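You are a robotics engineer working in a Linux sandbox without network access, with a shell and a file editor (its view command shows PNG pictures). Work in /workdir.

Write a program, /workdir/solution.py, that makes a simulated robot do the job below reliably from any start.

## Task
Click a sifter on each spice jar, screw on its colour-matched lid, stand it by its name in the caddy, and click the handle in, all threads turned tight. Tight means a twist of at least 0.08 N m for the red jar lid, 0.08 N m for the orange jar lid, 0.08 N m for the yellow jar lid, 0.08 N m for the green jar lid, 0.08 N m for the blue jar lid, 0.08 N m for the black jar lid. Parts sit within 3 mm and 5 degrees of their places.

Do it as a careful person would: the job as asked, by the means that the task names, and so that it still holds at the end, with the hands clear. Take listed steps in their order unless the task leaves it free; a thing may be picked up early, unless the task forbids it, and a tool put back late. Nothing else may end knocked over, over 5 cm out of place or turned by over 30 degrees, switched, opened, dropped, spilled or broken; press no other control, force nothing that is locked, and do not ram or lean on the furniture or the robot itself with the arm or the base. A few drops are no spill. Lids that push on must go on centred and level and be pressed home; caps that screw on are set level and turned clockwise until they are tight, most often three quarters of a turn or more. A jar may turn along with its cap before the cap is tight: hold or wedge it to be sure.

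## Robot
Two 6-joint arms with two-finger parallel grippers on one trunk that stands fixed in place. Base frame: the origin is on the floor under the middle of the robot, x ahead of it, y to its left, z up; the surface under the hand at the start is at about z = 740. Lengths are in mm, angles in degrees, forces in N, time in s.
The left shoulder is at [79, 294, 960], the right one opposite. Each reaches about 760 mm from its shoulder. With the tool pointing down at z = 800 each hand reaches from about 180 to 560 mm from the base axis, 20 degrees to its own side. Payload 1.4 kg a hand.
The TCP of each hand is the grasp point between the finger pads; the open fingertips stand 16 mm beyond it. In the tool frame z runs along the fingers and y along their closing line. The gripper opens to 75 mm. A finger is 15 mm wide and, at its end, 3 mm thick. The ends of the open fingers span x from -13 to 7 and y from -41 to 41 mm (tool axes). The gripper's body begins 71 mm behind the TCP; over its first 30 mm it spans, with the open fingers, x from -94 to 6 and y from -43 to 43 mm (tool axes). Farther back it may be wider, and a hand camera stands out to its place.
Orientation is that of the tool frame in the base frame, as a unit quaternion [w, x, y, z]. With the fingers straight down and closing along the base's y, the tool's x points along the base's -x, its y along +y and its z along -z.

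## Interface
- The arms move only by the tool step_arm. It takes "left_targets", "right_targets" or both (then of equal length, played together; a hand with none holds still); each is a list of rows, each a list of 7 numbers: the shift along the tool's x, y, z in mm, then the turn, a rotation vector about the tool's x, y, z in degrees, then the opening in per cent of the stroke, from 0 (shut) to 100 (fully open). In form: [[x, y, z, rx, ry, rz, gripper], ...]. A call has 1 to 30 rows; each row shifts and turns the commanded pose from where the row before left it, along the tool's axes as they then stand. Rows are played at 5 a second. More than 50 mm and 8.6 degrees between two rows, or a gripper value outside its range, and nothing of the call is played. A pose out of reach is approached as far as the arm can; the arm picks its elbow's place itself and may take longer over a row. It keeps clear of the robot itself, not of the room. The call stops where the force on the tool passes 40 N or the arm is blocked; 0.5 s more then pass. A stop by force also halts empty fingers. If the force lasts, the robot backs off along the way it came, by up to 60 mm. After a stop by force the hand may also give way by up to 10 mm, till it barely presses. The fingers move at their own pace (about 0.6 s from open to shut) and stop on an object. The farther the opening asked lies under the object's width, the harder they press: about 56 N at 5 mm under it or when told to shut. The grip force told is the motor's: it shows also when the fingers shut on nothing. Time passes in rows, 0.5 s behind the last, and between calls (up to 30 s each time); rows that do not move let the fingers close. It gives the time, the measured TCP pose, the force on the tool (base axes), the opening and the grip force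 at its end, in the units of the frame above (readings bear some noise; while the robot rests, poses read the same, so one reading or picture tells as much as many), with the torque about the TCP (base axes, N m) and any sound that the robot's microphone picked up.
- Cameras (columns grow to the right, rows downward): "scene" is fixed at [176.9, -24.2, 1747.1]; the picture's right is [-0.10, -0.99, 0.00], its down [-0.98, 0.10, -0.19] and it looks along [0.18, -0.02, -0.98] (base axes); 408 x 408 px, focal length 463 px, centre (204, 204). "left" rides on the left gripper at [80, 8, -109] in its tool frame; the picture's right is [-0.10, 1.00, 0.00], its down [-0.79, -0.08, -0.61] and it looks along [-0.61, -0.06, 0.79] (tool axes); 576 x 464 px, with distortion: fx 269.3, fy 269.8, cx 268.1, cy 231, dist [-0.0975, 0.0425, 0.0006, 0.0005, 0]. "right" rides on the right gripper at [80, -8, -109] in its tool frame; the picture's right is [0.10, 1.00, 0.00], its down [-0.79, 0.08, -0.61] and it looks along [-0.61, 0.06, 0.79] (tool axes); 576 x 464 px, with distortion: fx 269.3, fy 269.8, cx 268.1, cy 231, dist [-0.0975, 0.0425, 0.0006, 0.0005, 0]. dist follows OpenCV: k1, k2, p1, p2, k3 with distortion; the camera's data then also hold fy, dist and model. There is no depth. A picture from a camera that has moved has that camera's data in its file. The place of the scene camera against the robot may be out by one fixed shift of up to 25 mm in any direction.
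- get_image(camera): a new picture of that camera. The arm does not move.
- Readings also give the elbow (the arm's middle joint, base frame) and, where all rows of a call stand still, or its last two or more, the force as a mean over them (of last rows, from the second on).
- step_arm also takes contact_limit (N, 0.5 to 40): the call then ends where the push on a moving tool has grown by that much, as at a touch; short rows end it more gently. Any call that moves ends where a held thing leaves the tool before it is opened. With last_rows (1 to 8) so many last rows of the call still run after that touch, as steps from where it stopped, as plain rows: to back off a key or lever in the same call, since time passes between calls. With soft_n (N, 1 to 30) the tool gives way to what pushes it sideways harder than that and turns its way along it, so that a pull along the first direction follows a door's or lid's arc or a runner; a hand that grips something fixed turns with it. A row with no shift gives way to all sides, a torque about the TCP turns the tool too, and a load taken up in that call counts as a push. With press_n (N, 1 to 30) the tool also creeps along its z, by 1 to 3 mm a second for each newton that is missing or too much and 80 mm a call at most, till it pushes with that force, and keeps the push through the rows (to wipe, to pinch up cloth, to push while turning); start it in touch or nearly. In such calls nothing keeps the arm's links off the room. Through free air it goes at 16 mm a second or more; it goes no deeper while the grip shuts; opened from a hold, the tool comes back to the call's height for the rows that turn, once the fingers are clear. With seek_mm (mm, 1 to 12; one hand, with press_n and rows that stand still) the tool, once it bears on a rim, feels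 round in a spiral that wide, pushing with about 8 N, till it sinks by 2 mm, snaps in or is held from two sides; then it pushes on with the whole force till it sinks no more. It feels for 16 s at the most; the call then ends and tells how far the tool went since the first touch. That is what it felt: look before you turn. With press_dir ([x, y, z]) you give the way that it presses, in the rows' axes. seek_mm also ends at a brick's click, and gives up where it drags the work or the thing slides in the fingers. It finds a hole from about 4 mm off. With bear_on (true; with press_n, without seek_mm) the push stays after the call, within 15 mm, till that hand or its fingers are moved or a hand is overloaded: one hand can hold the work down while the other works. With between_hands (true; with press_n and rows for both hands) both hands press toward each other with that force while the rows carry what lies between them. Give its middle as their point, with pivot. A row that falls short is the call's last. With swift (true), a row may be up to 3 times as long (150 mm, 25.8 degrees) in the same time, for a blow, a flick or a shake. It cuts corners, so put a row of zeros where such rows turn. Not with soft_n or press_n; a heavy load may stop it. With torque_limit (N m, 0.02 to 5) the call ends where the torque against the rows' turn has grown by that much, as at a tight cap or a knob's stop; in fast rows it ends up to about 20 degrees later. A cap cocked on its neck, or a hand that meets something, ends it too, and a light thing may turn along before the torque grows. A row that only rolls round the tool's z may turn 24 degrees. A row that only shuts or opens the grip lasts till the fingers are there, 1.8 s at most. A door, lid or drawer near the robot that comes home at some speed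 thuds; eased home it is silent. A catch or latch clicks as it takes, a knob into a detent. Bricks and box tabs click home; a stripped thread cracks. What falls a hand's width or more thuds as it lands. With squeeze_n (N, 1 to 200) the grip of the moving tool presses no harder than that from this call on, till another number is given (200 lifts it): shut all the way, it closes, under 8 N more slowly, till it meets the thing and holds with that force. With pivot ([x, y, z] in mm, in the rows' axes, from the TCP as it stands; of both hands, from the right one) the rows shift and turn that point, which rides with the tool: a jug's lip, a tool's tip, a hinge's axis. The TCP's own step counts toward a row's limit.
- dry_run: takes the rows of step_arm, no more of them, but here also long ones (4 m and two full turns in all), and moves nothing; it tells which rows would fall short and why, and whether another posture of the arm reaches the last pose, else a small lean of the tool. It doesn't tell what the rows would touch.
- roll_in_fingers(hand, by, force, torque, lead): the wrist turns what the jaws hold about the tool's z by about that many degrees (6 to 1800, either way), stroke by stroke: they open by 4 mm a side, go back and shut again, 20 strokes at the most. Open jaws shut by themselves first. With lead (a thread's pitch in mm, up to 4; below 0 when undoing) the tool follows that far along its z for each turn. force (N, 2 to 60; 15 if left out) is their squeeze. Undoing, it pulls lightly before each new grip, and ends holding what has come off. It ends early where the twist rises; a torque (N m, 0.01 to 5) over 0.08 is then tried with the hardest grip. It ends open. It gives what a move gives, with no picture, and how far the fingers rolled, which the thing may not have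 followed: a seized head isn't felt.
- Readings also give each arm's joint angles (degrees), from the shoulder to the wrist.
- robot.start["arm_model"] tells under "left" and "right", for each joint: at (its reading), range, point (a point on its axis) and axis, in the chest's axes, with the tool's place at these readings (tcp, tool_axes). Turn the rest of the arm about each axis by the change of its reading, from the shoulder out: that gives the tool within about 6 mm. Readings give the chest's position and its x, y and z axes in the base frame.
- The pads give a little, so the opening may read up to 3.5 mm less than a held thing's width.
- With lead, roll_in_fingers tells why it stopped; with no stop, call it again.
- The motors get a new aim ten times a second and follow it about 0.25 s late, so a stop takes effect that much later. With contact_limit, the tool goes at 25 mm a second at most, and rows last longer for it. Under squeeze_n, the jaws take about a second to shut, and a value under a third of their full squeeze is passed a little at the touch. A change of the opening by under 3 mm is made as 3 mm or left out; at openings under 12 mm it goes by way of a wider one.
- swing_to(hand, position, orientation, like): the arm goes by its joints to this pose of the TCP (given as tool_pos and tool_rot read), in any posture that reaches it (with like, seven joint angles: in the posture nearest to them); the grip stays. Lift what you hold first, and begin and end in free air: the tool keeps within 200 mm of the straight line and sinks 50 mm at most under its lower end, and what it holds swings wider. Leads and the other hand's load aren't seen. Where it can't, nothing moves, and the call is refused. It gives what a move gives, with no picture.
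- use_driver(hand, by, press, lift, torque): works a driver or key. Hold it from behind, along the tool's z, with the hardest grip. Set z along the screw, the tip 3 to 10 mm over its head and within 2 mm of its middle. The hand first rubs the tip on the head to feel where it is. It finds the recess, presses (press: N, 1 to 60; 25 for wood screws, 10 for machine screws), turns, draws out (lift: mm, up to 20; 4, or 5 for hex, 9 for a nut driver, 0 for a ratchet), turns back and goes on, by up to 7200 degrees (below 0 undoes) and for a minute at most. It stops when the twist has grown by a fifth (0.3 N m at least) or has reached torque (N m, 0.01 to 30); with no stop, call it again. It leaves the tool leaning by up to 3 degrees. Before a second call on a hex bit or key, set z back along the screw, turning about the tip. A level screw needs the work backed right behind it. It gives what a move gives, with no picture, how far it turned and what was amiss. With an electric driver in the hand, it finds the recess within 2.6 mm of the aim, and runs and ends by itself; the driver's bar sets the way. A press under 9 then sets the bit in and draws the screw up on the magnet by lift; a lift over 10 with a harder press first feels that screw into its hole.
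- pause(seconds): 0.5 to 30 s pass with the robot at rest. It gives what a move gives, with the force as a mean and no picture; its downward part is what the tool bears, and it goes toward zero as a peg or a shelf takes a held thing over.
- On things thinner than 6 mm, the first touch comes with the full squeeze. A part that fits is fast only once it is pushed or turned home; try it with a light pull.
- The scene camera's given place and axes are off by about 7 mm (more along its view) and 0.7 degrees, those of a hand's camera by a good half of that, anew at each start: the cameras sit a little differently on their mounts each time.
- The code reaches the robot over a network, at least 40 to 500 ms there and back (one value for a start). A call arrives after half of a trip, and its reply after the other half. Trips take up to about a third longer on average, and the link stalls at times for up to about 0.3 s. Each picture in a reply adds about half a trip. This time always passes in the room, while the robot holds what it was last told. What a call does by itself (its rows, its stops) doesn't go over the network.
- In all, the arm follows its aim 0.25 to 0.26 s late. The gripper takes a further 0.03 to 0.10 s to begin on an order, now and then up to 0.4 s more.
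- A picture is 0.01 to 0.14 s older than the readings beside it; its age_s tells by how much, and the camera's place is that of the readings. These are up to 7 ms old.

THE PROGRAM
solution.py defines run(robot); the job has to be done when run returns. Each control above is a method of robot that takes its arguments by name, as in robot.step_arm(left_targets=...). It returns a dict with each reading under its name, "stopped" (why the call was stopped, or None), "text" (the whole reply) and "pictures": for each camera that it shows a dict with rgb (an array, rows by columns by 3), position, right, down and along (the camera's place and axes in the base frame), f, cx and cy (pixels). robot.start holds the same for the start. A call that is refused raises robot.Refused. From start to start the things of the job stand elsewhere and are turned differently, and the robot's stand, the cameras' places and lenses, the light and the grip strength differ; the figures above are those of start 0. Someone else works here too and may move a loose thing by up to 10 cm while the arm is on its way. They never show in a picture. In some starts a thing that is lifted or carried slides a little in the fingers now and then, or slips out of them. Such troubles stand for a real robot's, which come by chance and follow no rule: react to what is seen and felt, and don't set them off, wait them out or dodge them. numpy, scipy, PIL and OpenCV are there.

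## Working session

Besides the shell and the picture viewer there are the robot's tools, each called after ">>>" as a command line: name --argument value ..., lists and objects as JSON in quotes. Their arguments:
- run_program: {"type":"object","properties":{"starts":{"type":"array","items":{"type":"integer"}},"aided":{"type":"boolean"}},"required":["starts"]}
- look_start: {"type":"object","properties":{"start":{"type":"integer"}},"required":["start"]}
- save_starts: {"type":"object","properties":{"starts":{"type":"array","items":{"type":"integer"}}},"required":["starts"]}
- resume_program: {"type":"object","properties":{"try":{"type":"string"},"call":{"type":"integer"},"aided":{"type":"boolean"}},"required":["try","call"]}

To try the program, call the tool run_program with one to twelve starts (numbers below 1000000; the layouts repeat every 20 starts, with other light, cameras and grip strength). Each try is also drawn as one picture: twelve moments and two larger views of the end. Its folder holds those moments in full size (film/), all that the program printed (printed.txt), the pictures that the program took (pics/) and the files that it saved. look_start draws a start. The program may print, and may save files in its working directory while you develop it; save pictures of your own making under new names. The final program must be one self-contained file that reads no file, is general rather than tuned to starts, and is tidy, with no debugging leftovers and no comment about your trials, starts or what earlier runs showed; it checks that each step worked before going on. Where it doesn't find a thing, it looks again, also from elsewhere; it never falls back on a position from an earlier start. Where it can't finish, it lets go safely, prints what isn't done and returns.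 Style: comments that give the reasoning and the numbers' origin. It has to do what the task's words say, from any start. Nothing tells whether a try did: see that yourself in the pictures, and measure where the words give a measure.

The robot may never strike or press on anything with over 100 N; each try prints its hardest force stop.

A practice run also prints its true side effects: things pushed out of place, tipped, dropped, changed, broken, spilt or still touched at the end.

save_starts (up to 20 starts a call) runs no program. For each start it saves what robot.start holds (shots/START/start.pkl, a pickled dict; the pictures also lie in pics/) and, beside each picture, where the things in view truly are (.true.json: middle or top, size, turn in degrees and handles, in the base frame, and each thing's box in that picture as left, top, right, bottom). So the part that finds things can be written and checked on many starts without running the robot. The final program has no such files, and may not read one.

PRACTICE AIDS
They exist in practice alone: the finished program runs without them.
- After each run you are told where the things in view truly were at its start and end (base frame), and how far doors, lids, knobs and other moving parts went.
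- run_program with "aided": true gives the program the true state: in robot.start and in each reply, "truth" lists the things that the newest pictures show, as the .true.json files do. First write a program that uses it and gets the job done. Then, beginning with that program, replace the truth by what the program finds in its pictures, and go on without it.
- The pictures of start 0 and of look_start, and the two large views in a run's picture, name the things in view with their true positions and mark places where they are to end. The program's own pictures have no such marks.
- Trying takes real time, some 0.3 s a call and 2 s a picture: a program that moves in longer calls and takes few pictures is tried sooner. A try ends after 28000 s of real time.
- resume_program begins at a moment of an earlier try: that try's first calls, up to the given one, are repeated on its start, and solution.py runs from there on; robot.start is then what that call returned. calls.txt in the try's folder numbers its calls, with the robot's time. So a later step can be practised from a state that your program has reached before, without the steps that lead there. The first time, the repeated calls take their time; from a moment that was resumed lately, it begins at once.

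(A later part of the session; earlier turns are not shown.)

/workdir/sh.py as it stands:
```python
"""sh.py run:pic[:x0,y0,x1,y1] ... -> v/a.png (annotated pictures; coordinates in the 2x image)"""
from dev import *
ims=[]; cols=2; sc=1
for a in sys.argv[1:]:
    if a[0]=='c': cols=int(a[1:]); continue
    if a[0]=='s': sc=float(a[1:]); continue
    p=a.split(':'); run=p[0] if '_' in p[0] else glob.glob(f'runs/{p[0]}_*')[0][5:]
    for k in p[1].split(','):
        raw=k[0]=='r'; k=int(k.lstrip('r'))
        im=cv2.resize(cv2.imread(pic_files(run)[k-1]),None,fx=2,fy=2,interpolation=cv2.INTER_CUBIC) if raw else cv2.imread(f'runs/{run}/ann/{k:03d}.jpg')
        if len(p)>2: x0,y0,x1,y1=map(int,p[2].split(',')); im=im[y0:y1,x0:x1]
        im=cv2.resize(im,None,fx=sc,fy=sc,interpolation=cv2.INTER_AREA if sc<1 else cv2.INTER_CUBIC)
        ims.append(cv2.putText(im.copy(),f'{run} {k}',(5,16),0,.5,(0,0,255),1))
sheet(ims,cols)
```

>>> run_program --starts '[200,78,220,221,222,223,224,225,226,227,228,229]' --aided true

```text
start 200: the program ran to its end; ended at 1864 s after 948 calls; force stops 0; side effects: none; picture: runs/040_start200/film.png
truly, at the start (base frame, mm): spice caddy middle [507.0, -5.0, 755.0], turned 75.0 degrees; paprika jar middle [531.0, -250.0, 780.0], turned -115.0 degrees; cayenne jar middle [397.0, -362.0, 780.0], turned -12.0 degrees; curry jar middle [343.0, -176.0, 780.0], turned 25.0 degrees; thyme jar middle [531.0, -175.0, 780.0], turned -115.0 degrees; garlic jar middle [438.0, -244.0, 780.0], turned -80.0 degrees; pepper jar middle [593.0, -334.0, 780.0], turned -76.0 degrees; sifter middle [343.0, -101.0, 745.0], turned -4.0 degrees; red jar lid middle [382.0, 246.0, 751.0], turned 167.0 degrees; sifter middle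 [283.0, -103.0, 745.0], turned -78.0 degrees; orange jar lid middle [492.0, 251.0, 751.0], turned 24.0 degrees; sifter middle [214.0, -76.0, 745.0], turned -71.0 degrees; yellow jar lid middle [312.0, 103.0, 751.0], turned 27.0 degrees; sifter middle [344.0, -38.0, 745.0], turned -86.0 degrees; green jar lid middle [390.0, 163.0, 751.0], turned 0.0 degrees; sifter middle [251.0, 3.0, 745.0], turned -86.0 degrees
truly, at the end (base frame, mm): spice caddy middle [507.0, -5.0, 755.0], turned 75.0 degrees; paprika jar middle [523.0, -79.0, 788.0], turned -63.0 degrees; cayenne jar middle [541.0, -15.0, 788.0], turned -9.0 degrees; curry jar middle [558.0, 48.0, 788.0], turned -162.0 degrees; thyme jar middle [455.0, -58.0, 788.0], turned 101.0 degrees; garlic jar middle [471.0, 4.0, 788.0], turned -112.0 degrees; red jar lid middle [523.0, -79.0, 821.0], turned 83.0 degrees; orange jar lid middle [541.0, -15.0, 821.0], turned -54.0 degrees; yellow jar lid middle [558.0, 48.0, 821.0], turned -85.0 degrees; green jar lid middle [455.0, -58.0, 821.0], turned 178.0 degrees; blue jar lid middle [471.0, 4.0, 821.0], turned -72.0 degrees; black jar lid middle [489.0, 69.0, 821.0], turned 159.0 degrees; caddy handle middle [507.0, -6.0, 820.0], turned -105.0 degrees
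Setback: practice drop.
Setback: the green jar keeps landing on the rim of the caddy.
The job is done.

start 78: the program ran to its end; ended at 1942 s after 973 calls; force stops 0; side effects: none; picture: runs/040_start78/film.png
truly, at the start (base frame, mm): spice caddy middle [505.0, 35.0, 755.0], turned -96.0 degrees; paprika jar middle [575.0, -145.0, 780.0], turned -101.0 degrees; cayenne jar middle [368.0, -285.0, 780.0], turned -123.0 degrees; curry jar middle [461.0, -124.0, 780.0], turned -55.0 degrees; thyme jar middle [644.0, -145.0, 780.0], turned 176.0 degrees; garlic jar middle [501.0, -218.0, 780.0], turned -61.0 degrees; pepper jar middle [622.0, -231.0, 780.0], turned -86.0 degrees; sifter middle [282.0, -153.0, 745.0], turned -91.0 degrees; red jar lid middle [398.0, 301.0, 751.0], turned -164.0 degrees; sifter middle [261.0, -49.0, 745.0], turned -95.0 degrees; orange jar lid middle [477.0, 309.0, 751.0], turned 56.0 degrees; sifter middle [249.0, 34.0, 745.0], turned -79.0 degrees; yellow jar lid middle [335.0, 177.0, 751.0], turned 43.0 degrees; sifter middle [329.0, -92.0, 745.0], turned -66.0 degrees; green jar lid middle [421.0, 213.0, 751.0], turned -96.0 degrees; sifter middle [370.0, 28.0, 745.0], turned 123.0 degrees
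truly, at the end (base frame, mm): spice caddy middle [505.0, 35.0, 755.0], turned -96.0 degrees; paprika jar middle [474.0, 103.0, 788.0], turned -100.0 degrees; cayenne jar middle [469.0, 38.0, 788.0], turned -113.0 degrees; curry jar middle [462.0, -26.0, 788.0], turned -16.0 degrees; thyme jar middle [547.0, 96.0, 788.0], turned 120.0 degrees; garlic jar middle [539.0, 31.0, 788.0], turned 27.0 degrees; pepper jar middle [532.0, -34.0, 788.0], turned -124.0 degrees; red jar lid middle [474.0, 103.0, 821.0], turned 18.0 degrees; orange jar lid middle [469.0, 38.0, 821.0], turned -25.0 degrees; yellow jar lid middle [462.0, -26.0, 821.0], turned 38.0 degrees; green jar lid middle [547.0, 96.0, 821.0], turned -123.0 degrees; blue jar lid middle [539.0, 31.0, 821.0], turned -14.0 degrees; black jar lid middle [532.0, -34.0, 821.0], turned 9.0 degrees; caddy handle middle [505.0, 34.0, 820.0], turned -96.0 degrees
Setback: practice drop.
Setback: the black jar leans under the hand.
The blue jar can't be found.
Setback: the right arm stopped in row 9 (right hand): the held thing left the tool.
Setback: the right arm stopped in row 7 (right hand): the held thing left the tool.
Setback: the right arm stopped in row 6 (right hand): the held thing left the tool.
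The job is done.

start 220: the program ran to its end; ended at 1497 s after 786 calls; force stops 0; side effects: none; picture: runs/040_start220/film.png
truly, at the start (base frame, mm): spice caddy middle [507.0, -5.0, 755.0], turned 75.0 degrees; paprika jar middle [531.0, -250.0, 780.0], turned -115.0 degrees; cayenne jar middle [397.0, -362.0, 780.0], turned -12.0 degrees; curry jar middle [343.0, -176.0, 780.0], turned 25.0 degrees; thyme jar middle [531.0, -175.0, 780.0], turned -115.0 degrees; garlic jar middle [438.0, -244.0, 780.0], turned -80.0 degrees; pepper jar middle [593.0, -334.0, 780.0], turned -76.0 degrees; sifter middle [343.0, -101.0, 745.0], turned -4.0 degrees; red jar lid middle [382.0, 246.0, 751.0], turned 167.0 degrees; sifter middle [283.0, -103.0, 745.0], turned -78.0 degrees; orange jar lid middle [492.0, 251.0, 751.0], turned 24.0 degrees; sifter middle [214.0, -76.0, 745.0], turned -71.0 degrees; yellow jar lid middle [312.0, 103.0, 751.0], turned 27.0 degrees; sifter middle [344.0, -38.0, 745.0], turned -86.0 degrees; green jar lid middle [390.0, 163.0, 751.0], turned 0.0 degrees; sifter middle [251.0, 3.0, 745.0], turned -86.0 degrees
truly, at the end (base frame, mm): spice caddy middle [507.0, -5.0, 755.0], turned 75.0 degrees; paprika jar middle [524.0, -79.0, 788.0], turned 104.0 degrees; cayenne jar middle [540.0, -15.0, 788.0], turned -19.0 degrees; curry jar middle [559.0, 48.0, 788.0], turned 29.0 degrees; thyme jar middle [454.0, -58.0, 788.0], turned -96.0 degrees; garlic jar middle [472.0, 4.0, 788.0], turned -90.0 degrees; pepper jar middle [488.0, 68.0, 788.0], turned 38.0 degrees; red jar lid middle [524.0, -79.0, 821.0], turned -115.0 degrees; orange jar lid middle [540.0, -15.0, 821.0], turned -85.0 degrees;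 yellow jar lid middle [559.0, 48.0, 821.0], turned 66.0 degrees; green jar lid middle [454.0, -58.0, 821.0], turned -66.0 degrees; blue jar lid middle [472.0, 4.0, 821.0], turned -50.0 degrees; black jar lid middle [488.0, 68.0, 821.0], turned 146.0 degrees; caddy handle middle [507.0, -6.0, 820.0], turned -105.0 degrees
Setback: practice drop.
The job is done.

start 221: the program ran to its end; ended at 1890 s after 978 calls; force stops 0; side effects: none; picture: runs/040_start221/film.png
truly, at the start (base frame, mm): spice caddy middle [555.0, 46.0, 755.0], turned -24.0 degrees; paprika jar middle [678.0, -122.0, 780.0], turned -86.0 degrees; cayenne jar middle [444.0, -298.0, 780.0], turned 21.0 degrees; curry jar middle [415.0, -134.0, 780.0], turned 52.0 degrees; thyme jar middle [592.0, -132.0, 780.0], turned -116.0 degrees; garlic jar middle [496.0, -174.0, 780.0], turned -97.0 degrees; pepper jar middle [596.0, -268.0, 780.0], turned -66.0 degrees; sifter middle [249.0, -71.0, 745.0], turned -66.0 degrees; red jar lid middle [426.0, 281.0, 751.0], turned 131.0 degrees; sifter middle [261.0, 16.0, 745.0], turned -78.0 degrees; orange jar lid middle [576.0, 262.0, 751.0], turned -99.0 degrees; sifter middle [284.0, 99.0, 745.0], turned -108.0 degrees; yellow jar lid middle [289.0, 178.0, 751.0], turned 50.0 degrees; sifter middle [339.0, -114.0, 745.0], turned -71.0 degrees; green jar lid middle [370.0, 193.0, 751.0], turned -65.0 degrees; sifter middle [348.0, 12.0, 745.0], turned -78.0 degrees
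truly, at the end (base frame, mm): spice caddy middle [555.0, 46.0, 755.0], turned -24.0 degrees; paprika jar middle [478.0, 39.0, 788.0], turned -128.0 degrees; cayenne jar middle [539.0, 12.0, 788.0], turned 12.0 degrees; curry jar middle [601.0, -15.0, 788.0], turned 75.0 degrees; thyme jar middle [510.0, 105.0, 788.0], turned 173.0 degrees; garlic jar middle [570.0, 79.0, 788.0], turned -85.0 degrees; pepper jar middle [629.0, 52.0, 788.0], turned -116.0 degrees; red jar lid middle [478.0, 39.0, 821.0], turned 12.0 degrees; orange jar lid middle [539.0, 12.0, 821.0], turned 117.0 degrees; yellow jar lid middle [601.0, -15.0, 821.0], turned -15.0 degrees; green jar lid middle [510.0, 105.0, 821.0], turned -168.0 degrees; blue jar lid middle [570.0, 79.0, 821.0], turned -161.0 degrees; black jar lid middle [629.0, 52.0, 821.0], turned -153.0 degrees; caddy handle middle [556.0, 45.0, 820.0], turned -24.0 degrees
Setback: practice drop.
Setback: the red jar isn't to be seen in its place.
The job is done.

start 222: the program ran to its end; ended at 1782 s after 848 calls; force stops 0; side effects: none; picture: runs/040_start222/film.png
truly, at the start (base frame, mm): spice caddy middle [496.0, 36.0, 755.0], turned -89.0 degrees; paprika jar middle [646.0, -142.0, 780.0], turned -99.0 degrees; cayenne jar middle [452.0, -288.0, 780.0], turned -131.0 degrees; curry jar middle [488.0, -115.0, 780.0], turned -141.0 degrees; thyme jar middle [642.0, -34.0, 780.0], turned 61.0 degrees; garlic jar middle [347.0, -176.0, 780.0], turned 142.0 degrees; pepper jar middle [488.0, -208.0, 780.0], turned 86.0 degrees; sifter middle [307.0, -85.0, 745.0], turned -93.0 degrees; red jar lid middle [426.0, 286.0, 751.0], turned -88.0 degrees; sifter middle [232.0, -14.0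, 745.0], turned -89.0 degrees; orange jar lid middle [538.0, 283.0, 751.0], turned -86.0 degrees; sifter middle [269.0, 91.0, 745.0], turned -86.0 degrees; yellow jar lid middle [272.0, 165.0, 751.0], turned -44.0 degrees; sifter middle [371.0, -46.0, 745.0], turned -51.0 degrees; green jar lid middle [357.0, 213.0, 751.0], turned -23.0 degrees; sifter middle [353.0, 62.0, 745.0], turned -153.0 degrees
truly, at the end (base frame, mm): spice caddy middle [496.0, 36.0, 755.0], turned -89.0 degrees; paprika jar middle [458.0, 101.0, 788.0], turned 139.0 degrees; cayenne jar middle [459.0, 37.0, 788.0], turned -140.0 degrees; curry jar middle [460.0, -30.0, 788.0], turned -159.0 degrees; thyme jar middle [530.0, 102.0, 788.0], turned 30.0 degrees; garlic jar middle [531.0, 37.0, 788.0], turned 143.0 degrees; pepper jar middle [532.0, -30.0, 788.0], turned -146.0 degrees; red jar lid middle [458.0, 101.0, 821.0], turned -158.0 degrees; orange jar lid middle [459.0, 37.0, 821.0], turned 124.0 degrees; yellow jar lid middle [460.0, -30.0, 821.0], turned 16.0 degrees; green jar lid middle [530.0, 102.0, 821.0], turned -126.0 degrees; blue jar lid middle [531.0, 37.0, 821.0], turned -112.0 degrees; black jar lid middle [532.0, -30.0, 821.0], turned 53.0 degrees; caddy handle middle [496.0, 36.0, 820.0], turned -89.0 degrees
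Setback: practice drop.
Setback: the left arm stopped in row 9 (left hand): the held thing left the tool.
The job is done.

start 223: the program ran to its end; ended at 1487 s after 793 calls; force stops 0; side effects: none; picture: runs/040_start223/film.png
truly, at the start (base frame, mm): spice caddy middle [492.0, -59.0, 755.0], turned -91.0 degrees; paprika jar middle [531.0, -300.0, 780.0], turned -115.0 degrees; cayenne jar middle [364.0, -317.0, 780.0], turned 148.0 degrees; curry jar middle [434.0, -221.0, 780.0], turned -63.0 degrees; thyme jar middle [617.0, -234.0, 780.0], turned 27.0 degrees; garlic jar middle [534.0, -212.0, 780.0], turned -71.0 degrees; pepper jar middle [442.0, -332.0, 780.0], turned -60.0 degrees; sifter middle [210.0, -189.0, 745.0], turned -83.0 degrees; red jar lid middle [381.0, 197.0, 751.0], turned 96.0 degrees; sifter middle [233.0, -101.0, 745.0], turned -90.0 degrees; orange jar lid middle [470.0, 169.0, 751.0], turned -95.0 degrees; sifter middle [192.0, 29.0, 745.0], turned -96.0 degrees; yellow jar lid middle [248.0, 93.0, 751.0], turned -162.0 degrees; sifter middle [349.0, -181.0, 745.0], turned -21.0 degrees; green jar lid middle [366.0, 44.0, 751.0], turned -91.0 degrees; sifter middle [309.0, -96.0, 745.0], turned 61.0 degrees
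truly, at the end (base frame, mm): spice caddy middle [492.0, -59.0, 755.0], turned -91.0 degrees; paprika jar middle [455.0, 7.0, 788.0], turned -120.0 degrees; cayenne jar middle [454.0, -58.0, 788.0], turned -145.0 degrees; curry jar middle [454.0, -124.0, 788.0], turned 11.0 degrees; thyme jar middle [528.0, 7.0, 788.0], turned 163.0 degrees; garlic jar middle [527.0, -60.0, 788.0], turned -55.0 degrees; pepper jar middle [527.0, -126.0, 788.0], turned -64.0 degrees; red jar lid middle [455.0, 7.0, 821.0], turned 16.0 degrees; orange jar lid middle [454.0, -58.0, 821.0], turned -109.0 degrees; yellow jar lid middle [454.0, -124.0, 821.0], turned -142.0 degrees; green jar lid middle [528.0, 7.0, 821.0], turned 73.0 degrees; blue jar lid middle [527.0, -60.0, 821.0], turned -53.0 degrees; black jar lid middle [527.0, -126.0, 821.0], turned 89.0 degrees; caddy handle middle [492.0, -60.0, 820.0], turned -91.0 degrees
Setback: practice drop.
Setback: the blue jar has been moved.
The job is done.

start 224: the program ran to its end; ended at 1663 s after 820 calls; force stops 0; side effects: none; picture: runs/040_start224/film.png
truly, at the start (base frame, mm): spice caddy middle [481.0, -60.0, 755.0], turned -90.0 degrees; paprika jar middle [619.0, -289.0, 780.0], turned -129.0 degrees; cayenne jar middle [418.0, -375.0, 780.0], turned 152.0 degrees; curry jar middle [412.0, -236.0, 780.0], turned 83.0 degrees; thyme jar middle [604.0, -159.0, 780.0], turned 164.0 degrees; garlic jar middle [539.0, -315.0, 780.0], turned -120.0 degrees; pepper jar middle [731.0, -357.0, 780.0], turned 152.0 degrees; sifter middle [338.0, -245.0, 745.0], turned -63.0 degrees; red jar lid middle [431.0, 181.0, 751.0], turned -90.0 degrees; sifter middle [256.0, -151.0, 745.0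], turned -65.0 degrees; orange jar lid middle [499.0, 172.0, 751.0], turned -165.0 degrees; sifter middle [252.0, 18.0, 745.0], turned -63.0 degrees; yellow jar lid middle [324.0, 96.0, 751.0], turned -80.0 degrees; sifter middle [346.0, -154.0, 745.0], turned -154.0 degrees; green jar lid middle [402.0, 102.0, 751.0], turned -139.0 degrees; sifter middle [326.0, -77.0, 745.0], turned -111.0 degrees
truly, at the end (base frame, mm): spice caddy middle [481.0, -60.0, 755.0], turned -90.0 degrees; paprika jar middle [444.0, 6.0, 788.0], turned -53.0 degrees; cayenne jar middle [445.0, -59.0, 788.0], turned -131.0 degrees; curry jar middle [444.0, -125.0, 788.0], turned 108.0 degrees; thyme jar middle [516.0, 6.0, 788.0], turned 25.0 degrees; garlic jar middle [518.0, -60.0, 788.0], turned 148.0 degrees; pepper jar middle [516.0, -127.0, 788.0], turned 86.0 degrees; red jar lid middle [444.0, 6.0, 821.0], turned -59.0 degrees; orange jar lid middle [445.0, -59.0, 821.0], turned 149.0 degrees; yellow jar lid middle [444.0, -125.0, 821.0], turned -151.0 degrees; green jar lid middle [516.0, 6.0, 821.0], turned 155.0 degrees; blue jar lid middle [518.0, -60.0, 821.0], turned 7.0 degrees; black jar lid middle [516.0, -127.0, 821.0], turned -44.0 degrees; caddy handle middle [481.0, -60.0, 820.0], turned -90.0 degrees
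Setback: the red jar has been moved.
Setback: practice drop.
The job is done.

start 225: the program ran to its end; ended at 1442 s after 751 calls; force stops 0; side effects: none; picture: runs/040_start225/film.png
truly, at the start (base frame, mm): spice caddy middle [514.0, -109.0, 755.0], turned -136.0 degrees; paprika jar middle [400.0, -331.0, 780.0], turned -152.0 degrees; cayenne jar middle [236.0, -221.0, 780.0], turned 115.0 degrees; curry jar middle [380.0, -228.0, 780.0], turned 1.0 degrees; thyme jar middle [501.0, -308.0, 780.0], turned -136.0 degrees; garlic jar middle [338.0, -293.0, 780.0], turned 54.0 degrees; pepper jar middle [237.0, -359.0, 780.0], turned -112.0 degrees; sifter middle [308.0, -11.0, 745.0], turned -164.0 degrees; red jar lid middle [645.0, 106.0, 751.0], turned -135.0 degrees; sifter middle [350.0, 36.0, 745.0], turned -135.0 degrees; orange jar lid middle [691.0, 41.0, 751.0], turned -138.0 degrees; sifter middle [392.0, 91.0, 745.0], turned -135.0 degrees; yellow jar lid middle [478.0, 154.0, 751.0], turned 105.0 degrees; sifter middle [328.0, -90.0, 745.0], turned -43.0 degrees; green jar lid middle [551.0, 75.0, 751.0], turned 1.0 degrees; sifter middle [397.0, -28.0, 745.0], turned -110.0 degrees
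truly, at the end (base frame, mm): spice caddy middle [514.0, -109.0, 755.0], turned -136.0 degrees; paprika jar middle [538.0, -37.0, 788.0], turned -158.0 degrees; cayenne jar middle [488.0, -83.0, 788.0], turned 156.0 degrees; curry jar middle [441.0, -128.0, 788.0], turned -17.0 degrees; thyme jar middle [586.0, -89.0, 788.0], turned 176.0 degrees; garlic jar middle [539.0, -135.0, 788.0], turned -12.0 degrees; pepper jar middle [491.0, -180.0, 788.0], turned 153.0 degrees; sifter middle [491.0, -180.0, 825.0], turned 73.0 degrees; red jar lid middle [538.0, -37.0, 821.0], turned 95.0 degrees; sifter middle [538.0, -37.0, 825.0], turned 165.0 degrees; orange jar lid middle [488.0, -83.0, 821.0], turned 140.0 degrees; sifter middle [586.0, -89.0, 825.0], turned 126.0 degrees; yellow jar lid middle [441.0, -128.0, 821.0], turned -167.0 degrees; sifter middle [539.0, -135.0, 825.0], turned -132.0 degrees; green jar lid middle [586.0, -89.0, 821.0], turned -104.0 degrees; sifter middle [488.0, -83.0, 825.0], turned -114.0 degrees
Setback: the blue jar is gone from its place, and may be in the way.
Setback: practice drop.
The job is done.

start 226: the program ran to its end; ended at 1562 s after 774 calls; force stops 0; side effects: none; picture: runs/040_start226/film.png
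truly, at the start (base frame, mm): spice caddy middle [455.0, -5.0, 755.0], turned 175.0 degrees; paprika jar middle [512.0, -158.0, 780.0], turned -76.0 degrees; cayenne jar middle [391.0, -356.0, 780.0], turned -150.0 degrees; curry jar middle [388.0, -146.0, 780.0], turned -51.0 degrees; thyme jar middle [581.0, -175.0, 780.0], turned -171.0 degrees; garlic jar middle [362.0, -248.0, 780.0], turned -100.0 degrees; pepper jar middle [476.0, -251.0, 780.0], turned -106.0 degrees; sifter middle [201.0, -101.0, 745.0], turned -106.0 degrees; red jar lid middle [373.0, 223.0, 751.0], turned -86.0 degrees; sifter middle [202.0, -31.0, 745.0], turned -102.0 degrees; orange jar lid middle [464.0, 231.0, 751.0], turned -91.0 degrees; sifter middle [284.0, 19.0, 745.0], turned -88.0 degrees; yellow jar lid middle [260.0, 159.0, 751.0], turned -77.0 degrees; sifter middle [296.0, -171.0, 745.0], turned 152.0 degrees; green jar lid middle [387.0, 143.0, 751.0], turned 90.0 degrees; sifter middle [292.0, -50.0, 745.0], turned 94.0 degrees
truly, at the end (base frame, mm): spice caddy middle [455.0, -5.0, 755.0], turned 175.0 degrees; paprika jar middle [523.0, 24.0, 788.0], turned -88.0 degrees; cayenne jar middle [458.0, 31.0, 788.0], turned -141.0 degrees; curry jar middle [393.0, 37.0, 788.0], turned -89.0 degrees; thyme jar middle [518.0, -47.0, 788.0], turned 90.0 degrees; garlic jar middle [451.0, -42.0, 788.0], turned 138.0 degrees; pepper jar middle [387.0, -35.0, 788.0], turned -173.0 degrees; red jar lid middle [523.0, 24.0, 821.0], turned 165.0 degrees; orange jar lid middle [458.0, 31.0, 821.0], turned 87.0 degrees; yellow jar lid middle [393.0, 37.0, 821.0], turned -47.0 degrees; green jar lid middle [518.0, -47.0, 821.0], turned -29.0 degrees; blue jar lid middle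 [451.0, -42.0, 821.0], turned 26.0 degrees; black jar lid middle [387.0, -35.0, 821.0], turned -153.0 degrees; caddy handle middle [454.0, -5.0, 820.0], turned 175.0 degrees
Setback: the orange lid isn't to be seen in its place.
Setback: practice drop.
Setback: no clear way for the right arm.
The job is done.

start 227: the program ran to its end; ended at 1963 s after 849 calls; force stops 0; side effects: none; picture: runs/040_start227/film.png
truly, at the start (base frame, mm): spice caddy middle [504.0, -73.0, 755.0], turned 164.0 degrees; paprika jar middle [600.0, -302.0, 780.0], turned -111.0 degrees; cayenne jar middle [411.0, -461.0, 780.0], turned 66.0 degrees; curry jar middle [346.0, -175.0, 780.0], turned -90.0 degrees; thyme jar middle [521.0, -266.0, 780.0], turned -149.0 degrees; garlic jar middle [400.0, -264.0, 780.0], turned -78.0 degrees; pepper jar middle [616.0, -385.0, 780.0], turned -139.0 degrees; sifter middle [316.0, -259.0, 745.0], turned 13.0 degrees; red jar lid middle [358.0, 173.0, 751.0], turned -104.0 degrees; sifter middle [223.0, -190.0, 745.0], turned -95.0 degrees; orange jar lid middle [437.0, 203.0, 751.0], turned -75.0 degrees; sifter middle [195.0, 6.0, 745.0], turned -83.0 degrees; yellow jar lid middle [221.0, 83.0, 751.0], turned -116.0 degrees; sifter middle [237.0, -117.0, 745.0], turned -62.0 degrees; green jar lid middle [370.0, 92.0, 751.0], turned 179.0 degrees; sifter middle [329.0, -111.0, 745.0], turned 134.0 degrees
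truly, at the end (base frame, mm): spice caddy middle [504.0, -73.0, 755.0], turned 164.0 degrees; paprika jar middle [576.0, -58.0, 788.0], turned -135.0 degrees; cayenne jar middle [512.0, -39.0, 788.0], turned 82.0 degrees; curry jar middle [450.0, -20.0, 788.0], turned -125.0 degrees; thyme jar middle [556.0, -127.0, 788.0], turned -137.0 degrees; garlic jar middle [493.0, -109.0, 788.0], turned -158.0 degrees; pepper jar middle [431.0, -91.0, 788.0], turned 144.0 degrees; red jar lid middle [576.0, -58.0, 821.0], turned -115.0 degrees; orange jar lid middle [512.0, -39.0, 821.0], turned -57.0 degrees; yellow jar lid middle [450.0, -20.0, 821.0], turned 175.0 degrees; green jar lid middle [556.0, -127.0, 821.0], turned 46.0 degrees; blue jar lid middle [493.0, -109.0, 821.0], turned 153.0 degrees; black jar lid middle [431.0, -91.0, 821.0], turned -79.0 degrees; caddy handle middle [504.0, -73.0, 820.0], turned 163.0 degrees
Setback: the green jar has been moved.
Setback: practice drop.
Setback: the red lid isn't to be seen in its place.
Setback: the orange jar is gone from its place, and may be in the way.
The job is done.

start 228: the program ran to its end; ended at 1658 s after 798 calls; force stops 0; side effects: none; picture: runs/040_start228/film.png
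truly, at the start (base frame, mm): spice caddy middle [531.0, -105.0, 755.0], turned -25.0 degrees; paprika jar middle [581.0, -350.0, 780.0], turned -115.0 degrees; cayenne jar middle [429.0, -380.0, 780.0], turned -22.0 degrees; curry jar middle [462.0, -271.0, 780.0], turned -36.0 degrees; thyme jar middle [646.0, -268.0, 780.0], turned -126.0 degrees; garlic jar middle [501.0, -370.0, 780.0], turned -101.0 degrees; pepper jar middle [452.0, -460.0, 780.0], turned -40.0 degrees; sifter middle [313.0, -258.0, 745.0], turned -95.0 degrees; red jar lid middle [438.0, 122.0, 751.0], turned -87.0 degrees; sifter middle [282.0, -150.0, 745.0], turned -85.0 degrees; orange jar lid middle [521.0, 117.0, 751.0], turned -93.0 degrees; sifter middle [254.0, -39.0, 745.0], turned -51.0 degrees; yellow jar lid middle [286.0, 33.0, 751.0], turned -87.0 degrees; sifter middle [367.0, -181.0, 745.0], turned -103.0 degrees; green jar lid middle [428.0, 55.0, 751.0], turned -81.0 degrees; sifter middle [345.0, -116.0, 745.0], turned 60.0 degrees
truly, at the end (base frame, mm): spice caddy middle [531.0, -105.0, 755.0], turned -25.0 degrees; paprika jar middle [457.0, -111.0, 788.0], turned 179.0 degrees; cayenne jar middle [516.0, -138.0, 788.0], turned -37.0 degrees; curry jar middle [575.0, -165.0, 788.0], turned 179.0 degrees; thyme jar middle [486.0, -43.0, 788.0], turned -107.0 degrees; garlic jar middle [545.0, -73.0, 788.0], turned -106.0 degrees; pepper jar middle [605.0, -100.0, 788.0], turned -35.0 degrees; red jar lid middle [457.0, -111.0, 821.0], turned 130.0 degrees; orange jar lid middle [516.0, -138.0, 821.0], turned 176.0 degrees; yellow jar lid middle [575.0, -165.0, 821.0], turned 87.0 degrees; green jar lid middle [486.0, -43.0, 821.0], turned -41.0 degrees;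 blue jar lid middle [545.0, -73.0, 821.0], turned -66.0 degrees; black jar lid middle [605.0, -100.0, 821.0], turned 149.0 degrees; caddy handle middle [531.0, -105.0, 820.0], turned 156.0 degrees
Setback: practice drop.
Setback: the sifter didn't click on the red jar.
Setback: the sifter doesn't lie in the fingers as it should.
The job is done.

start 229: the program ran to its end; ended at 1698 s after 855 calls; force stops 0; side effects: none; picture: runs/040_start229/film.png
truly, at the start (base frame, mm): spice caddy middle [523.0, 57.0, 755.0], turned -90.0 degrees; paprika jar middle [604.0, -193.0, 780.0], turned -96.0 degrees; cayenne jar middle [456.0, -289.0, 780.0], turned 140.0 degrees; curry jar middle [416.0, -101.0, 780.0], turned -39.0 degrees; thyme jar middle [515.0, -99.0, 780.0], turned 22.0 degrees; garlic jar middle [533.0, -176.0, 780.0], turned -122.0 degrees; pepper jar middle [541.0, -268.0, 780.0], turned -70.0 degrees; sifter middle [374.0, -209.0, 745.0], turned 99.0 degrees; red jar lid middle [438.0, 270.0, 751.0], turned 106.0 degrees; sifter middle [265.0, -15.0, 745.0], turned -119.0 degrees; orange jar lid middle [511.0, 281.0, 751.0], turned -90.0 degrees; sifter middle [249.0, 94.0, 745.0], turned -109.0 degrees; yellow jar lid middle [278.0, 161.0, 751.0], turned -77.0 degrees; sifter middle [340.0, -32.0, 745.0], turned -170.0 degrees; green jar lid middle [384.0, 161.0, 751.0], turned -78.0 degrees; sifter middle [346.0, 38.0, 745.0], turned -97.0 degrees
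truly, at the end (base frame, mm): spice caddy middle [523.0, 57.0, 755.0], turned -90.0 degrees; paprika jar middle [486.0, 122.0, 788.0], turned -112.0 degrees; cayenne jar middle [486.0, 56.0, 788.0], turned 158.0 degrees; curry jar middle [488.0, -11.0, 788.0], turned -74.0 degrees; thyme jar middle [559.0, 122.0, 788.0], turned -31.0 degrees; garlic jar middle [558.0, 57.0, 788.0], turned -81.0 degrees; pepper jar middle [558.0, -10.0, 788.0], turned -73.0 degrees; red jar lid middle [486.0, 122.0, 821.0], turned 13.0 degrees; orange jar lid middle [486.0, 56.0, 821.0], turned 179.0 degrees; yellow jar lid middle [488.0, -11.0, 821.0], turned -27.0 degrees; green jar lid middle [559.0, 122.0, 821.0], turned 167.0 degrees; blue jar lid middle [558.0, 57.0, 821.0], turned -107.0 degrees; black jar lid middle [558.0, -10.0, 821.0], turned -71.0 degrees; caddy handle middle [523.0, 56.0, 820.0], turned -90.0 degrees
Setback: practice drop.
Setback: the left arm stopped in row 7 (left hand): the held thing left the tool.
The job is done.
```

```bash
cd /workdir && cat sb.sh && for r in 200 78 228 226; do echo "== $r"; grep -n "PRINT\|LANDED" runs/040_start$r/log.txt | cut -c1-170; done
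```

```text
#!/bin/bash
# sb.sh run n [before] [after]
f=/workdir/runs/$1/log.txt; l=$(grep -n "PRINT" $f | sed -n "$2p" | cut -d: -f1); a=$((l-${3:-8})); b=$((l+${4:-2}))
sed -n "${a},${b}p" $f | sed 's/\.0,/,/g; s/\.0\]/]/g; s/  */ /g; s/ cpu.*//; s/; the commanded pose.*//; s/(the readings.*//; s/PRINT Setback/SB/' | cut -c1-${5:-170}
== 200
42:[61|142] PRINT Setback: practice drop.
47:[69|157] LANDED black jar ('upright', array([ 592., -335.,  740.]), 0) truth ([596.0, -334.0, 780.0], 0)
61:[88|198] LANDED sifter ('upright', array([247.,   2., 740.]), 0) truth []
417:[558|1122] PRINT Setback: practice drop.
422:[567|1144] LANDED yellow jar ('fallen', array([ 282., -206.,  740.]), 0) truth ([288.0, -205.0, 763.0], 90)
434:[582|1181] LANDED yellow jar ('fallen', array([335., -33., 740.]), 0) truth ([341.0, -32.0, 763.0], 90)
454:[606|1234] PRINT Setback: practice drop.
458:[612|1247] LANDED yellow jar ('upright', array([324., -52., 740.]), 0) truth ([329.0, -51.0, 780.0], 0)
467:[622|1271] PRINT Setback: practice drop.
473:[632|1300] LANDED yellow jar ('fallen', array([274., -87., 740.]), 0) truth ([279.0, -86.0, 763.0], 89)
485:[648|1336] LANDED yellow jar ('fallen', array([344.,  16., 740.]), 0) truth ([349.0, 17.0, 762.0], 89)
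505:[678|1406] PRINT Setback: practice drop.
509:[684|1418] LANDED yellow jar ('upright', array([351.,  11., 740.]), 0) truth ([357.0, 12.0, 780.0], 0)
628:[889|1751] PRINT Setback: the green jar keeps landing on the rim of the caddy.
669:[948|1864] PRINT The job is done.
== 78
27:[34|84] PRINT Setback: practice drop.
30:[38|92] LANDED red jar ('upright', array([ 565., -144.,  740.]), 0) truth ([577.0, -144.0, 780.0], 0)
39:[45|110] PRINT Setback: practice drop.
42:[49|117] LANDED red jar ('upright', array([ 552., -176.,  740.]), 0) truth ([566.0, -179.0, 780.0], 0)
61:[71|163] PRINT Setback: practice drop.
64:[75|170] LANDED black jar ('upright', array([ 609., -228.,  740.]), 0) truth ([622.0, -231.0, 780.0], 0)
73:[82|187] PRINT Setback: practice drop.
76:[86|194] LANDED black jar ('upright', array([ 613., -227.,  740.]), 0) truth ([626.0, -230.0, 780.0], 0)
422:[564|1125] PRINT Setback: the black jar leans under the hand.
478:[636|1265] PRINT Setback: practice drop.
482:[642|1277] LANDED blue jar ('fallen', array([698., 155., 756.]), 23) truth ([436.0, -160.0, 762.0], 90)
521:[693|1369] PRINT Setback: practice drop.
526:[701|1384] PRINT The blue jar can't be found.
527:[701|1384] LANDED yellow jar ('upright', array([ 438., -109.,  740.]), 0) truth ([452.0, -111.0, 780.0], 0)
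578:[783|1599] LANDED blue jar ('fallen', array([ 385., -411.,  740.]), 0) truth ([400.0, -416.0, 762.0], 90)
587:[792|1616] PRINT Setback: the right arm stopped in row 9 (right hand): the held thing left the tool.
592:[800|1634] LANDED blue jar ('fallen', array([ 315., -387.,  740.]), 0) truth ([330.0, -390.0, 762.0], 90)
601:[809|1651] PRINT Setback: the right arm stopped in row 7 (right hand): the held thing left the tool.
605:[815|1660] LANDED blue jar ('fallen', array([ 308., -382.,  740.]), 0) truth ([323.0, -386.0, 763.0], 90)
616:[828|1687] LANDED blue jar ('fallen', array([ 381., -397.,  740.]), 0) truth ([400.0, -411.0, 762.0], 90)
636:[851|1732] PRINT Setback: the right arm stopped in row 6 (right hand): the held thing left the tool.
639:[855|1738] LANDED blue jar ('upright', array([ 264., -432.,  740.]), 0) truth ([278.0, -435.0, 780.0], 0)
648:[864|1754] PRINT Setback: practice drop.
651:[868|1759] LANDED blue jar ('upright', array([ 269., -431.,  740.]), 0) truth ([284.0, -435.0, 780.0], 0)
721:[973|1942] PRINT The job is done.
== 228
32:[45|107] PRINT Setback: practice drop.
35:[49|114] LANDED green jar ('upright', array([ 647., -272.,  740.]), 0) truth ([646.0, -269.0, 780.0], 0)
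44:[56|133] PRINT Setback: practice drop.
47:[60|140] LANDED green jar ('upright', array([ 645., -272.,  740.]), 0) truth ([643.0, -269.0, 780.0], 0)
56:[67|158] PRINT Setback: practice drop.
59:[71|166] LANDED green jar ('upright', array([ 645., -272.,  740.]), 0) truth ([643.0, -269.0, 780.0], 0)
68:[79|186] PRINT Setback: practice drop.
71:[83|194] LANDED green jar ('upright', array([ 645., -277.,  740.]), 0) truth ([642.0, -270.0, 780.0], 0)
131:[157|341] PRINT Setback: the sifter didn't click on the red jar.
135:[159|346] PRINT Setback: the sifter doesn't lie in the fingers as it should.
139:[161|352] PRINT Setback: the sifter doesn't lie in the fingers as it should.
143:[163|360] PRINT Setback: the sifter doesn't lie in the fingers as it should.
147:[165|366] PRINT Setback: the sifter doesn't lie in the fingers as it should.
467:[589|1236] PRINT Setback: practice drop.
470:[593|1243] LANDED yellow jar ('fallen', array([ 559., -277.,  740.]), 0) truth ([557.0, -271.0, 762.0], 90)
481:[609|1285] LANDED yellow jar ('fallen', array([ 370., -204.,  740.]), 0) truth ([368.0, -200.0, 763.0], 90)
500:[633|1337] PRINT Setback: practice drop.
503:[637|1345] LANDED yellow jar ('upright', array([ 307., -258.,  740.]), 0) truth ([306.0, -255.0, 780.0], 0)
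512:[645|1364] PRINT Setback: practice drop.
515:[649|1372] LANDED yellow jar ('upright', array([ 305., -258.,  740.]), 0) truth ([304.0, -255.0, 780.0], 0)
524:[656|1390] PRINT Setback: practice drop.
527:[660|1398] LANDED yellow jar ('upright', array([ 306., -258.,  740.]), 0) truth ([304.0, -255.0, 780.0], 0)
626:[798|1657] PRINT The job is done.
== 226
379:[529|1082] PRINT Setback: the orange lid isn't to be seen in its place.
382:[531|1089] LANDED orange lid ('upright', array([265.,  -8., 740.]), 0) truth []
474:[654|1329] PRINT Setback: practice drop.
477:[658|1336] LANDED blue jar ('fallen', array([ 361., -312.,  740.]), 0) truth ([369.0, -315.0, 763.0], 90)
486:[666|1350] PRINT Setback: no clear way for the right arm.
500:[682|1388] PRINT Setback: practice drop.
503:[686|1394] LANDED blue jar ('upright', array([ 375., -265.,  740.]), 0) truth ([382.0, -267.0, 780.0], 0)
570:[774|1562] PRINT The job is done.
```

```bash
cd /workdir && sed -n 108,170p runs/040_start228/log.txt | sed 's/\.0,/,/g; s/\.0\]/]/g; s/  */ /g; s/ cpu.*//' | cut -c1-180; echo; sed -n 405,436p runs/040_start78/log.txt | sed 's/\.0,/,/g; s/\.0\]/]/g; s/  */ /g; s/ cpu.*//' | cut -c1-180
```

```text
[132|291] settled [-2. 1.3 -1.3] rot [-0.1 0.1 -0. ]
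[133|293] sank [-1. 1.1 6.4] z=79.3
[134|294] bear F=4 miss [0.5 0.6 0.6] z=73.5 hd=-23 ft [-0.2 0.5 4.5] tq=0.000 w=36.0 
[134|294] press_home R [ 451. -464.7 829.4] (22,27,32)
[135|297] bear F=0 miss [-0.6 0.2 -0.2] z=72.1 hd=-23 ft [0. 0.3 0.3] tq=0.010 w=36.0 snap
[138|300] pic 38 right n=4 sup=0.94 dhand [0.3 0.1 0.1]
[138|300] --- next (plan 1.1s)
[138|300] click_sifter sifter red jar R -12 62.5 -25.7
[138|300] pick R sifter -12 62.5
[140|306] pic 39 right n=5 sup=0.97 dhand [ 0.1 0.9 -0.4]
[142|309] pic 40 right n=4 sup=1.00 dhand [0.3 0.6 0.1]
[144|313] settled [ 0.1 0.8 -0. ] rot [ 0.4 -0.1 0.1]
[146|315] clasped w=36.2 local [-1.5 -0. 18.3]
[146|315] insert R red jar 80.0 73.0
[148|322] pic 41 right n=6 sup=0.93 dhand [ 0.9 -0.4 0.1] held 0.67 d[-0.1 0.1 -0.1 0. 0.1 0. ]
[150|325] pic 42 right n=4 sup=0.89 dhand [ 0.4 -0. 0. ] held 0.73 d[ 5.6 -0.9 6.3 -0. -5.4 -0. ]
[152|329] settled [-0.1 -0.2 -0.4] rot [-0.1 0.1 0.2]
[153|332] sank [-0.3 -0.3 1.1] z=78.5
[154|333] bear F=4 miss [-0.6 -0.5 1.4] z=78.9 hd=-26 ft [-0.2 -0.5 4.5] tq=0.010 w=36.2 
[154|333] press_home R [ 356.7 -442. 834.7] (22,27,32)
[155|336] bear F=0 miss [-0.2 -0.1 -2. ] z=70.3 hd=-26 ft [-1.3 1.2 0.1] tq=0.030 w=36.2 
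[156|338] bear F=0 miss [ 0.2 -0.3 -4. ] z=68.3 hd=-26 ft [ 0.8 -0.6 0.3] tq=-0.050 w=36.0 
[157|341] bear F=0 miss [-0.8 -0.2 -3.5] z=68.8 hd=-26 ft [ 1.9 0. -1.8] tq=-0.010 w=35.8 
[157|341] PRINT Setback: the sifter didn't click on the red jar.
[157|341] unload R
[157|341] set_down R [ 300. -336. 740.] 31.5
[159|346] pic 43 right n=7 sup=0.92 dhand [ 0.7 0.3 -0.1] held 0.12 d[ 0. -0. -0. -0. -0. -0.]
[159|346] PRINT Setback: the sifter doesn't lie in the fingers as it should.
[159|346] unload R
[159|346] set_down R [ 336. -300. 740.] 70.0
[161|352] pic 44 right n=5 sup=0.89 dhand [ 0.4 0.4 -0.1] held 0.45 d[-5.7 -0.2 -1.3 -0.1 1. -0. ]
[161|352] PRINT Setback: the sifter doesn't lie in the fingers as it should.
[161|352] unload R
[161|352] set_down R [ 324. -264. 740.] -52.2
[163|360] pic 45 right n=5 sup=0.99 dhand [ 0.3 0. -0.3] held 0.45 d[ 2.8 -0.2 -1.4 -0.1 10.1 -0. ]
[163|360] PRINT Setback: the sifter doesn't lie in the fingers as it should.
[163|360] unload R
[163|360] set_down R [ 324. -264. 740.] -2.2
[165|366] pic 46 right n=11 sup=0.95 dhand [-0.1 -0.1 -0.2] held 0.48 d[ 1.5 -0. -1.9 -0.2 2.2 -0. ]
[165|366] PRINT Setback: the sifter doesn't lie in the fingers as it should.
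[165|366] unload R
[165|366] lay_aside R
[165|366] lay_down R [ 328.6 -275. 760.3]
[169|376] --- next (plan 1.2s)
[169|376] click_sifter sifter blue jar R 10 35.1 -9.6
[169|376] pick R sifter 10 35.1
[171|380] pic 47 right n=8 sup=0.99 dhand [-0.8 1.1 0.1]
[173|383] pic 48 right n=3 sup=1.00 dhand [-0.1 -0.5 -0. ]
[174|385] settled [ 0.2 0.4 -0.7] rot [ 0.1 -0.2 0.2]
[176|388] clasped w=35.8 local [ 0.5 0. 17. ]
[176|388] insert R blue jar 80.0 73.0
[178|392] pic 49 right n=5 sup=0.96 dhand [0.1 0.1 0.3] held 0.74 d[-0.2 -0. -0.1 -0. -0.1 0. ]
[180|395] pic 50 right n=5 sup=0.93 dhand [ 0.1 -0.2 -0. ] held 0.93 d[-0. 0. -0.1 -0. -0.1 0. ]
[183|400] settled [-0.4 -0.2 -1. ] rot [ 0.1 0.2 -0. ]
[184|402] sank [-0.1 0.1 1.8] z=74.7
[185|403] bear F=4 miss [-0.4 0.6 0.7] z=73.7 hd=-10 ft [-0.8 -0.9 3.6] tq=0.010 w=35.8 
[185|403] press_home R [ 500.1 -374. 829. ] (22,27,32)
[186|406] bear F=0 miss [-0.1 1. -0. ] z=72.3 hd=-10 ft [-2. 0.4 -0.8] tq=0.010 w=35.8 snap
[189|409] pic 51 right n=4 sup=0.92 dhand [-0.4 -1.1 -0.2]
[189|409] --- next (plan 1.1s)
[189|409] click_sifter sifter orange jar R 0 20.5 -12.9
[189|409] pick R sifter 0 20.5
[191|414] pic 52 right n=8 sup=1.00 dhand [ 0.1 0.1 -0.1]

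[542|1075] settled [-0.2 -0.3 0.2] rot [ 0.1 -0.1 -0.1]
[544|1078] clasped w=44.4 local [-0.6 -0. 21.1]
[544|1078] insert R black jar 81.3 67.0
[547|1085] pic 119 right n=3 sup=1.00 dhand [-0.2 -0.2 -0.1] held 1.00 d[-0.9 -0.1 0.2 0. 0.1 -0. ]
[549|1087] pic 120 right n=3 sup=1.00 dhand [0.1 0.2 0.1] held 1.00 d[-0.3 0. 0.3 0. 0.2 -0. ]
[550|1089] settled [-0.2 -0.1 0.8] rot [-0.3 0.1 0.2]
[551|1092] sank [-0.2 0.2 1.6] z=68.9
[552|1094] bear F=4 miss [-1.6 1.2 -0.1] z=67.2 hd=84 ft [0.9 0.7 4.6] tq=-0.010 w=44.4 
[552|1094] turn_lid R black jar (-116.7,83.3)
[553|1097] bear F=10 miss [-1.6 2.4 -1.1] z=65.2 hd=17 ft [-2.1 0.7 9.6] tq=0.060 w=44.4 
[554|1100] bear F=10 miss [-1.2 1.9 -0.6] z=64.9 hd=-50 ft [ 2.5 -0.8 9.4] tq=0.030 w=44.4 
[555|1103] bear F=10 miss [-0.8 1.6 -0.5] z=64.2 hd=-116 ft [ 1.4 -0.6 9.1] tq=0.060 w=44.4 
[556|1104] bear F=0 miss [-1.1 0.4 -0. ] z=64.2 hd=-116 ft [-1.1 0.3 0. ] tq=-0.020 w=44.4 
[560|1116] settled [-0.1 0.8 -0.4] rot [ 0.1 0.4 -0.1]
[562|1118] clasped w=45.1 local [ 0.2 -0. 20.7]
[563|1122] bear F=10 miss [-2.9 4.2 -0.6] z=63.5 hd=17 ft [-3.2 1.7 10.2] tq=0.030 w=45.1 
[564|1125] bear F=10 miss [-2. 7. -0.] z=63.2 hd=-50 ft [1.3 1.5 9.2] tq=0.040 w=45.1 
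[564|1125] PRINT Setback: the black jar leans under the hand.
[565|1126] bear F=0 miss [ 0.1 0.3 -0. ] z=63.2 hd=-50 ft [-0.7 0.1 0.6] tq=-0.010 w=45.1 
[567|1129] --- next (plan 0.2s)
[567|1129] tighten black jar R (-116.7,83.3)
[569|1136] pic 121 right n=2 sup=0.95 dhand [ 0.1 1.5 -0.4] MOVED black jar[-0.3 6.6 -0. ]
[571|1139] settled [-0.7 -0.4 0.4] rot [ 0.3 0.3 -0. ]
[573|1142] clasped w=44.4 local [-1.3 -0. 21.3]
[573|1142] turn_lid R black jar (-116.7,83.3)
[574|1145] bear F=10 miss [-1.7 1.1 -0.2] z=62.3 hd=17 ft [-2.7 0.2 10.2] tq=0.010 w=44.4 
[575|1147] bear F=26 miss [-1.1 1.2 -0.5] z=61.8 hd=-3 ft [-1.6 -0.8 25.7] tq=0.050 w=44.4 
[576|1149] bear F=26 miss [-2.4 1.2 -1.2] z=60.9 hd=-23 ft [ 0.7 -0.8 25.5] tq=0.010 w=44.4 
[577|1150] bear F=26 miss [-0.9 0.8 -0.5] z=61.4 hd=-42 ft [ 0.7 -1.1 24.4] tq=0.070 w=44.4 
[578|1152] bear F=26 miss [-1.7 1.5 -0.2] z=61.8 hd=-62 ft [-0.1 -1. 23.9] tq=0.130 w=44.4 
[579|1154] bear F=26 miss [-1.7 5.8 -0.1] z=61.9 hd=-82 ft [ 0.3 0.4 23.7] tq=0.170 w=44.4 
[580|1156] bear F=0 miss [-1.9 0.9 -0.8] z=61.1 hd=-83 ft [-1.4 1. 0.3] tq=0.070 w=44.4 
```

```bash
cd /workdir && python sh.py c3 s1 040_start228:41,42,43,44,45,46:260,260,860,760
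```

```text
(no output)
```

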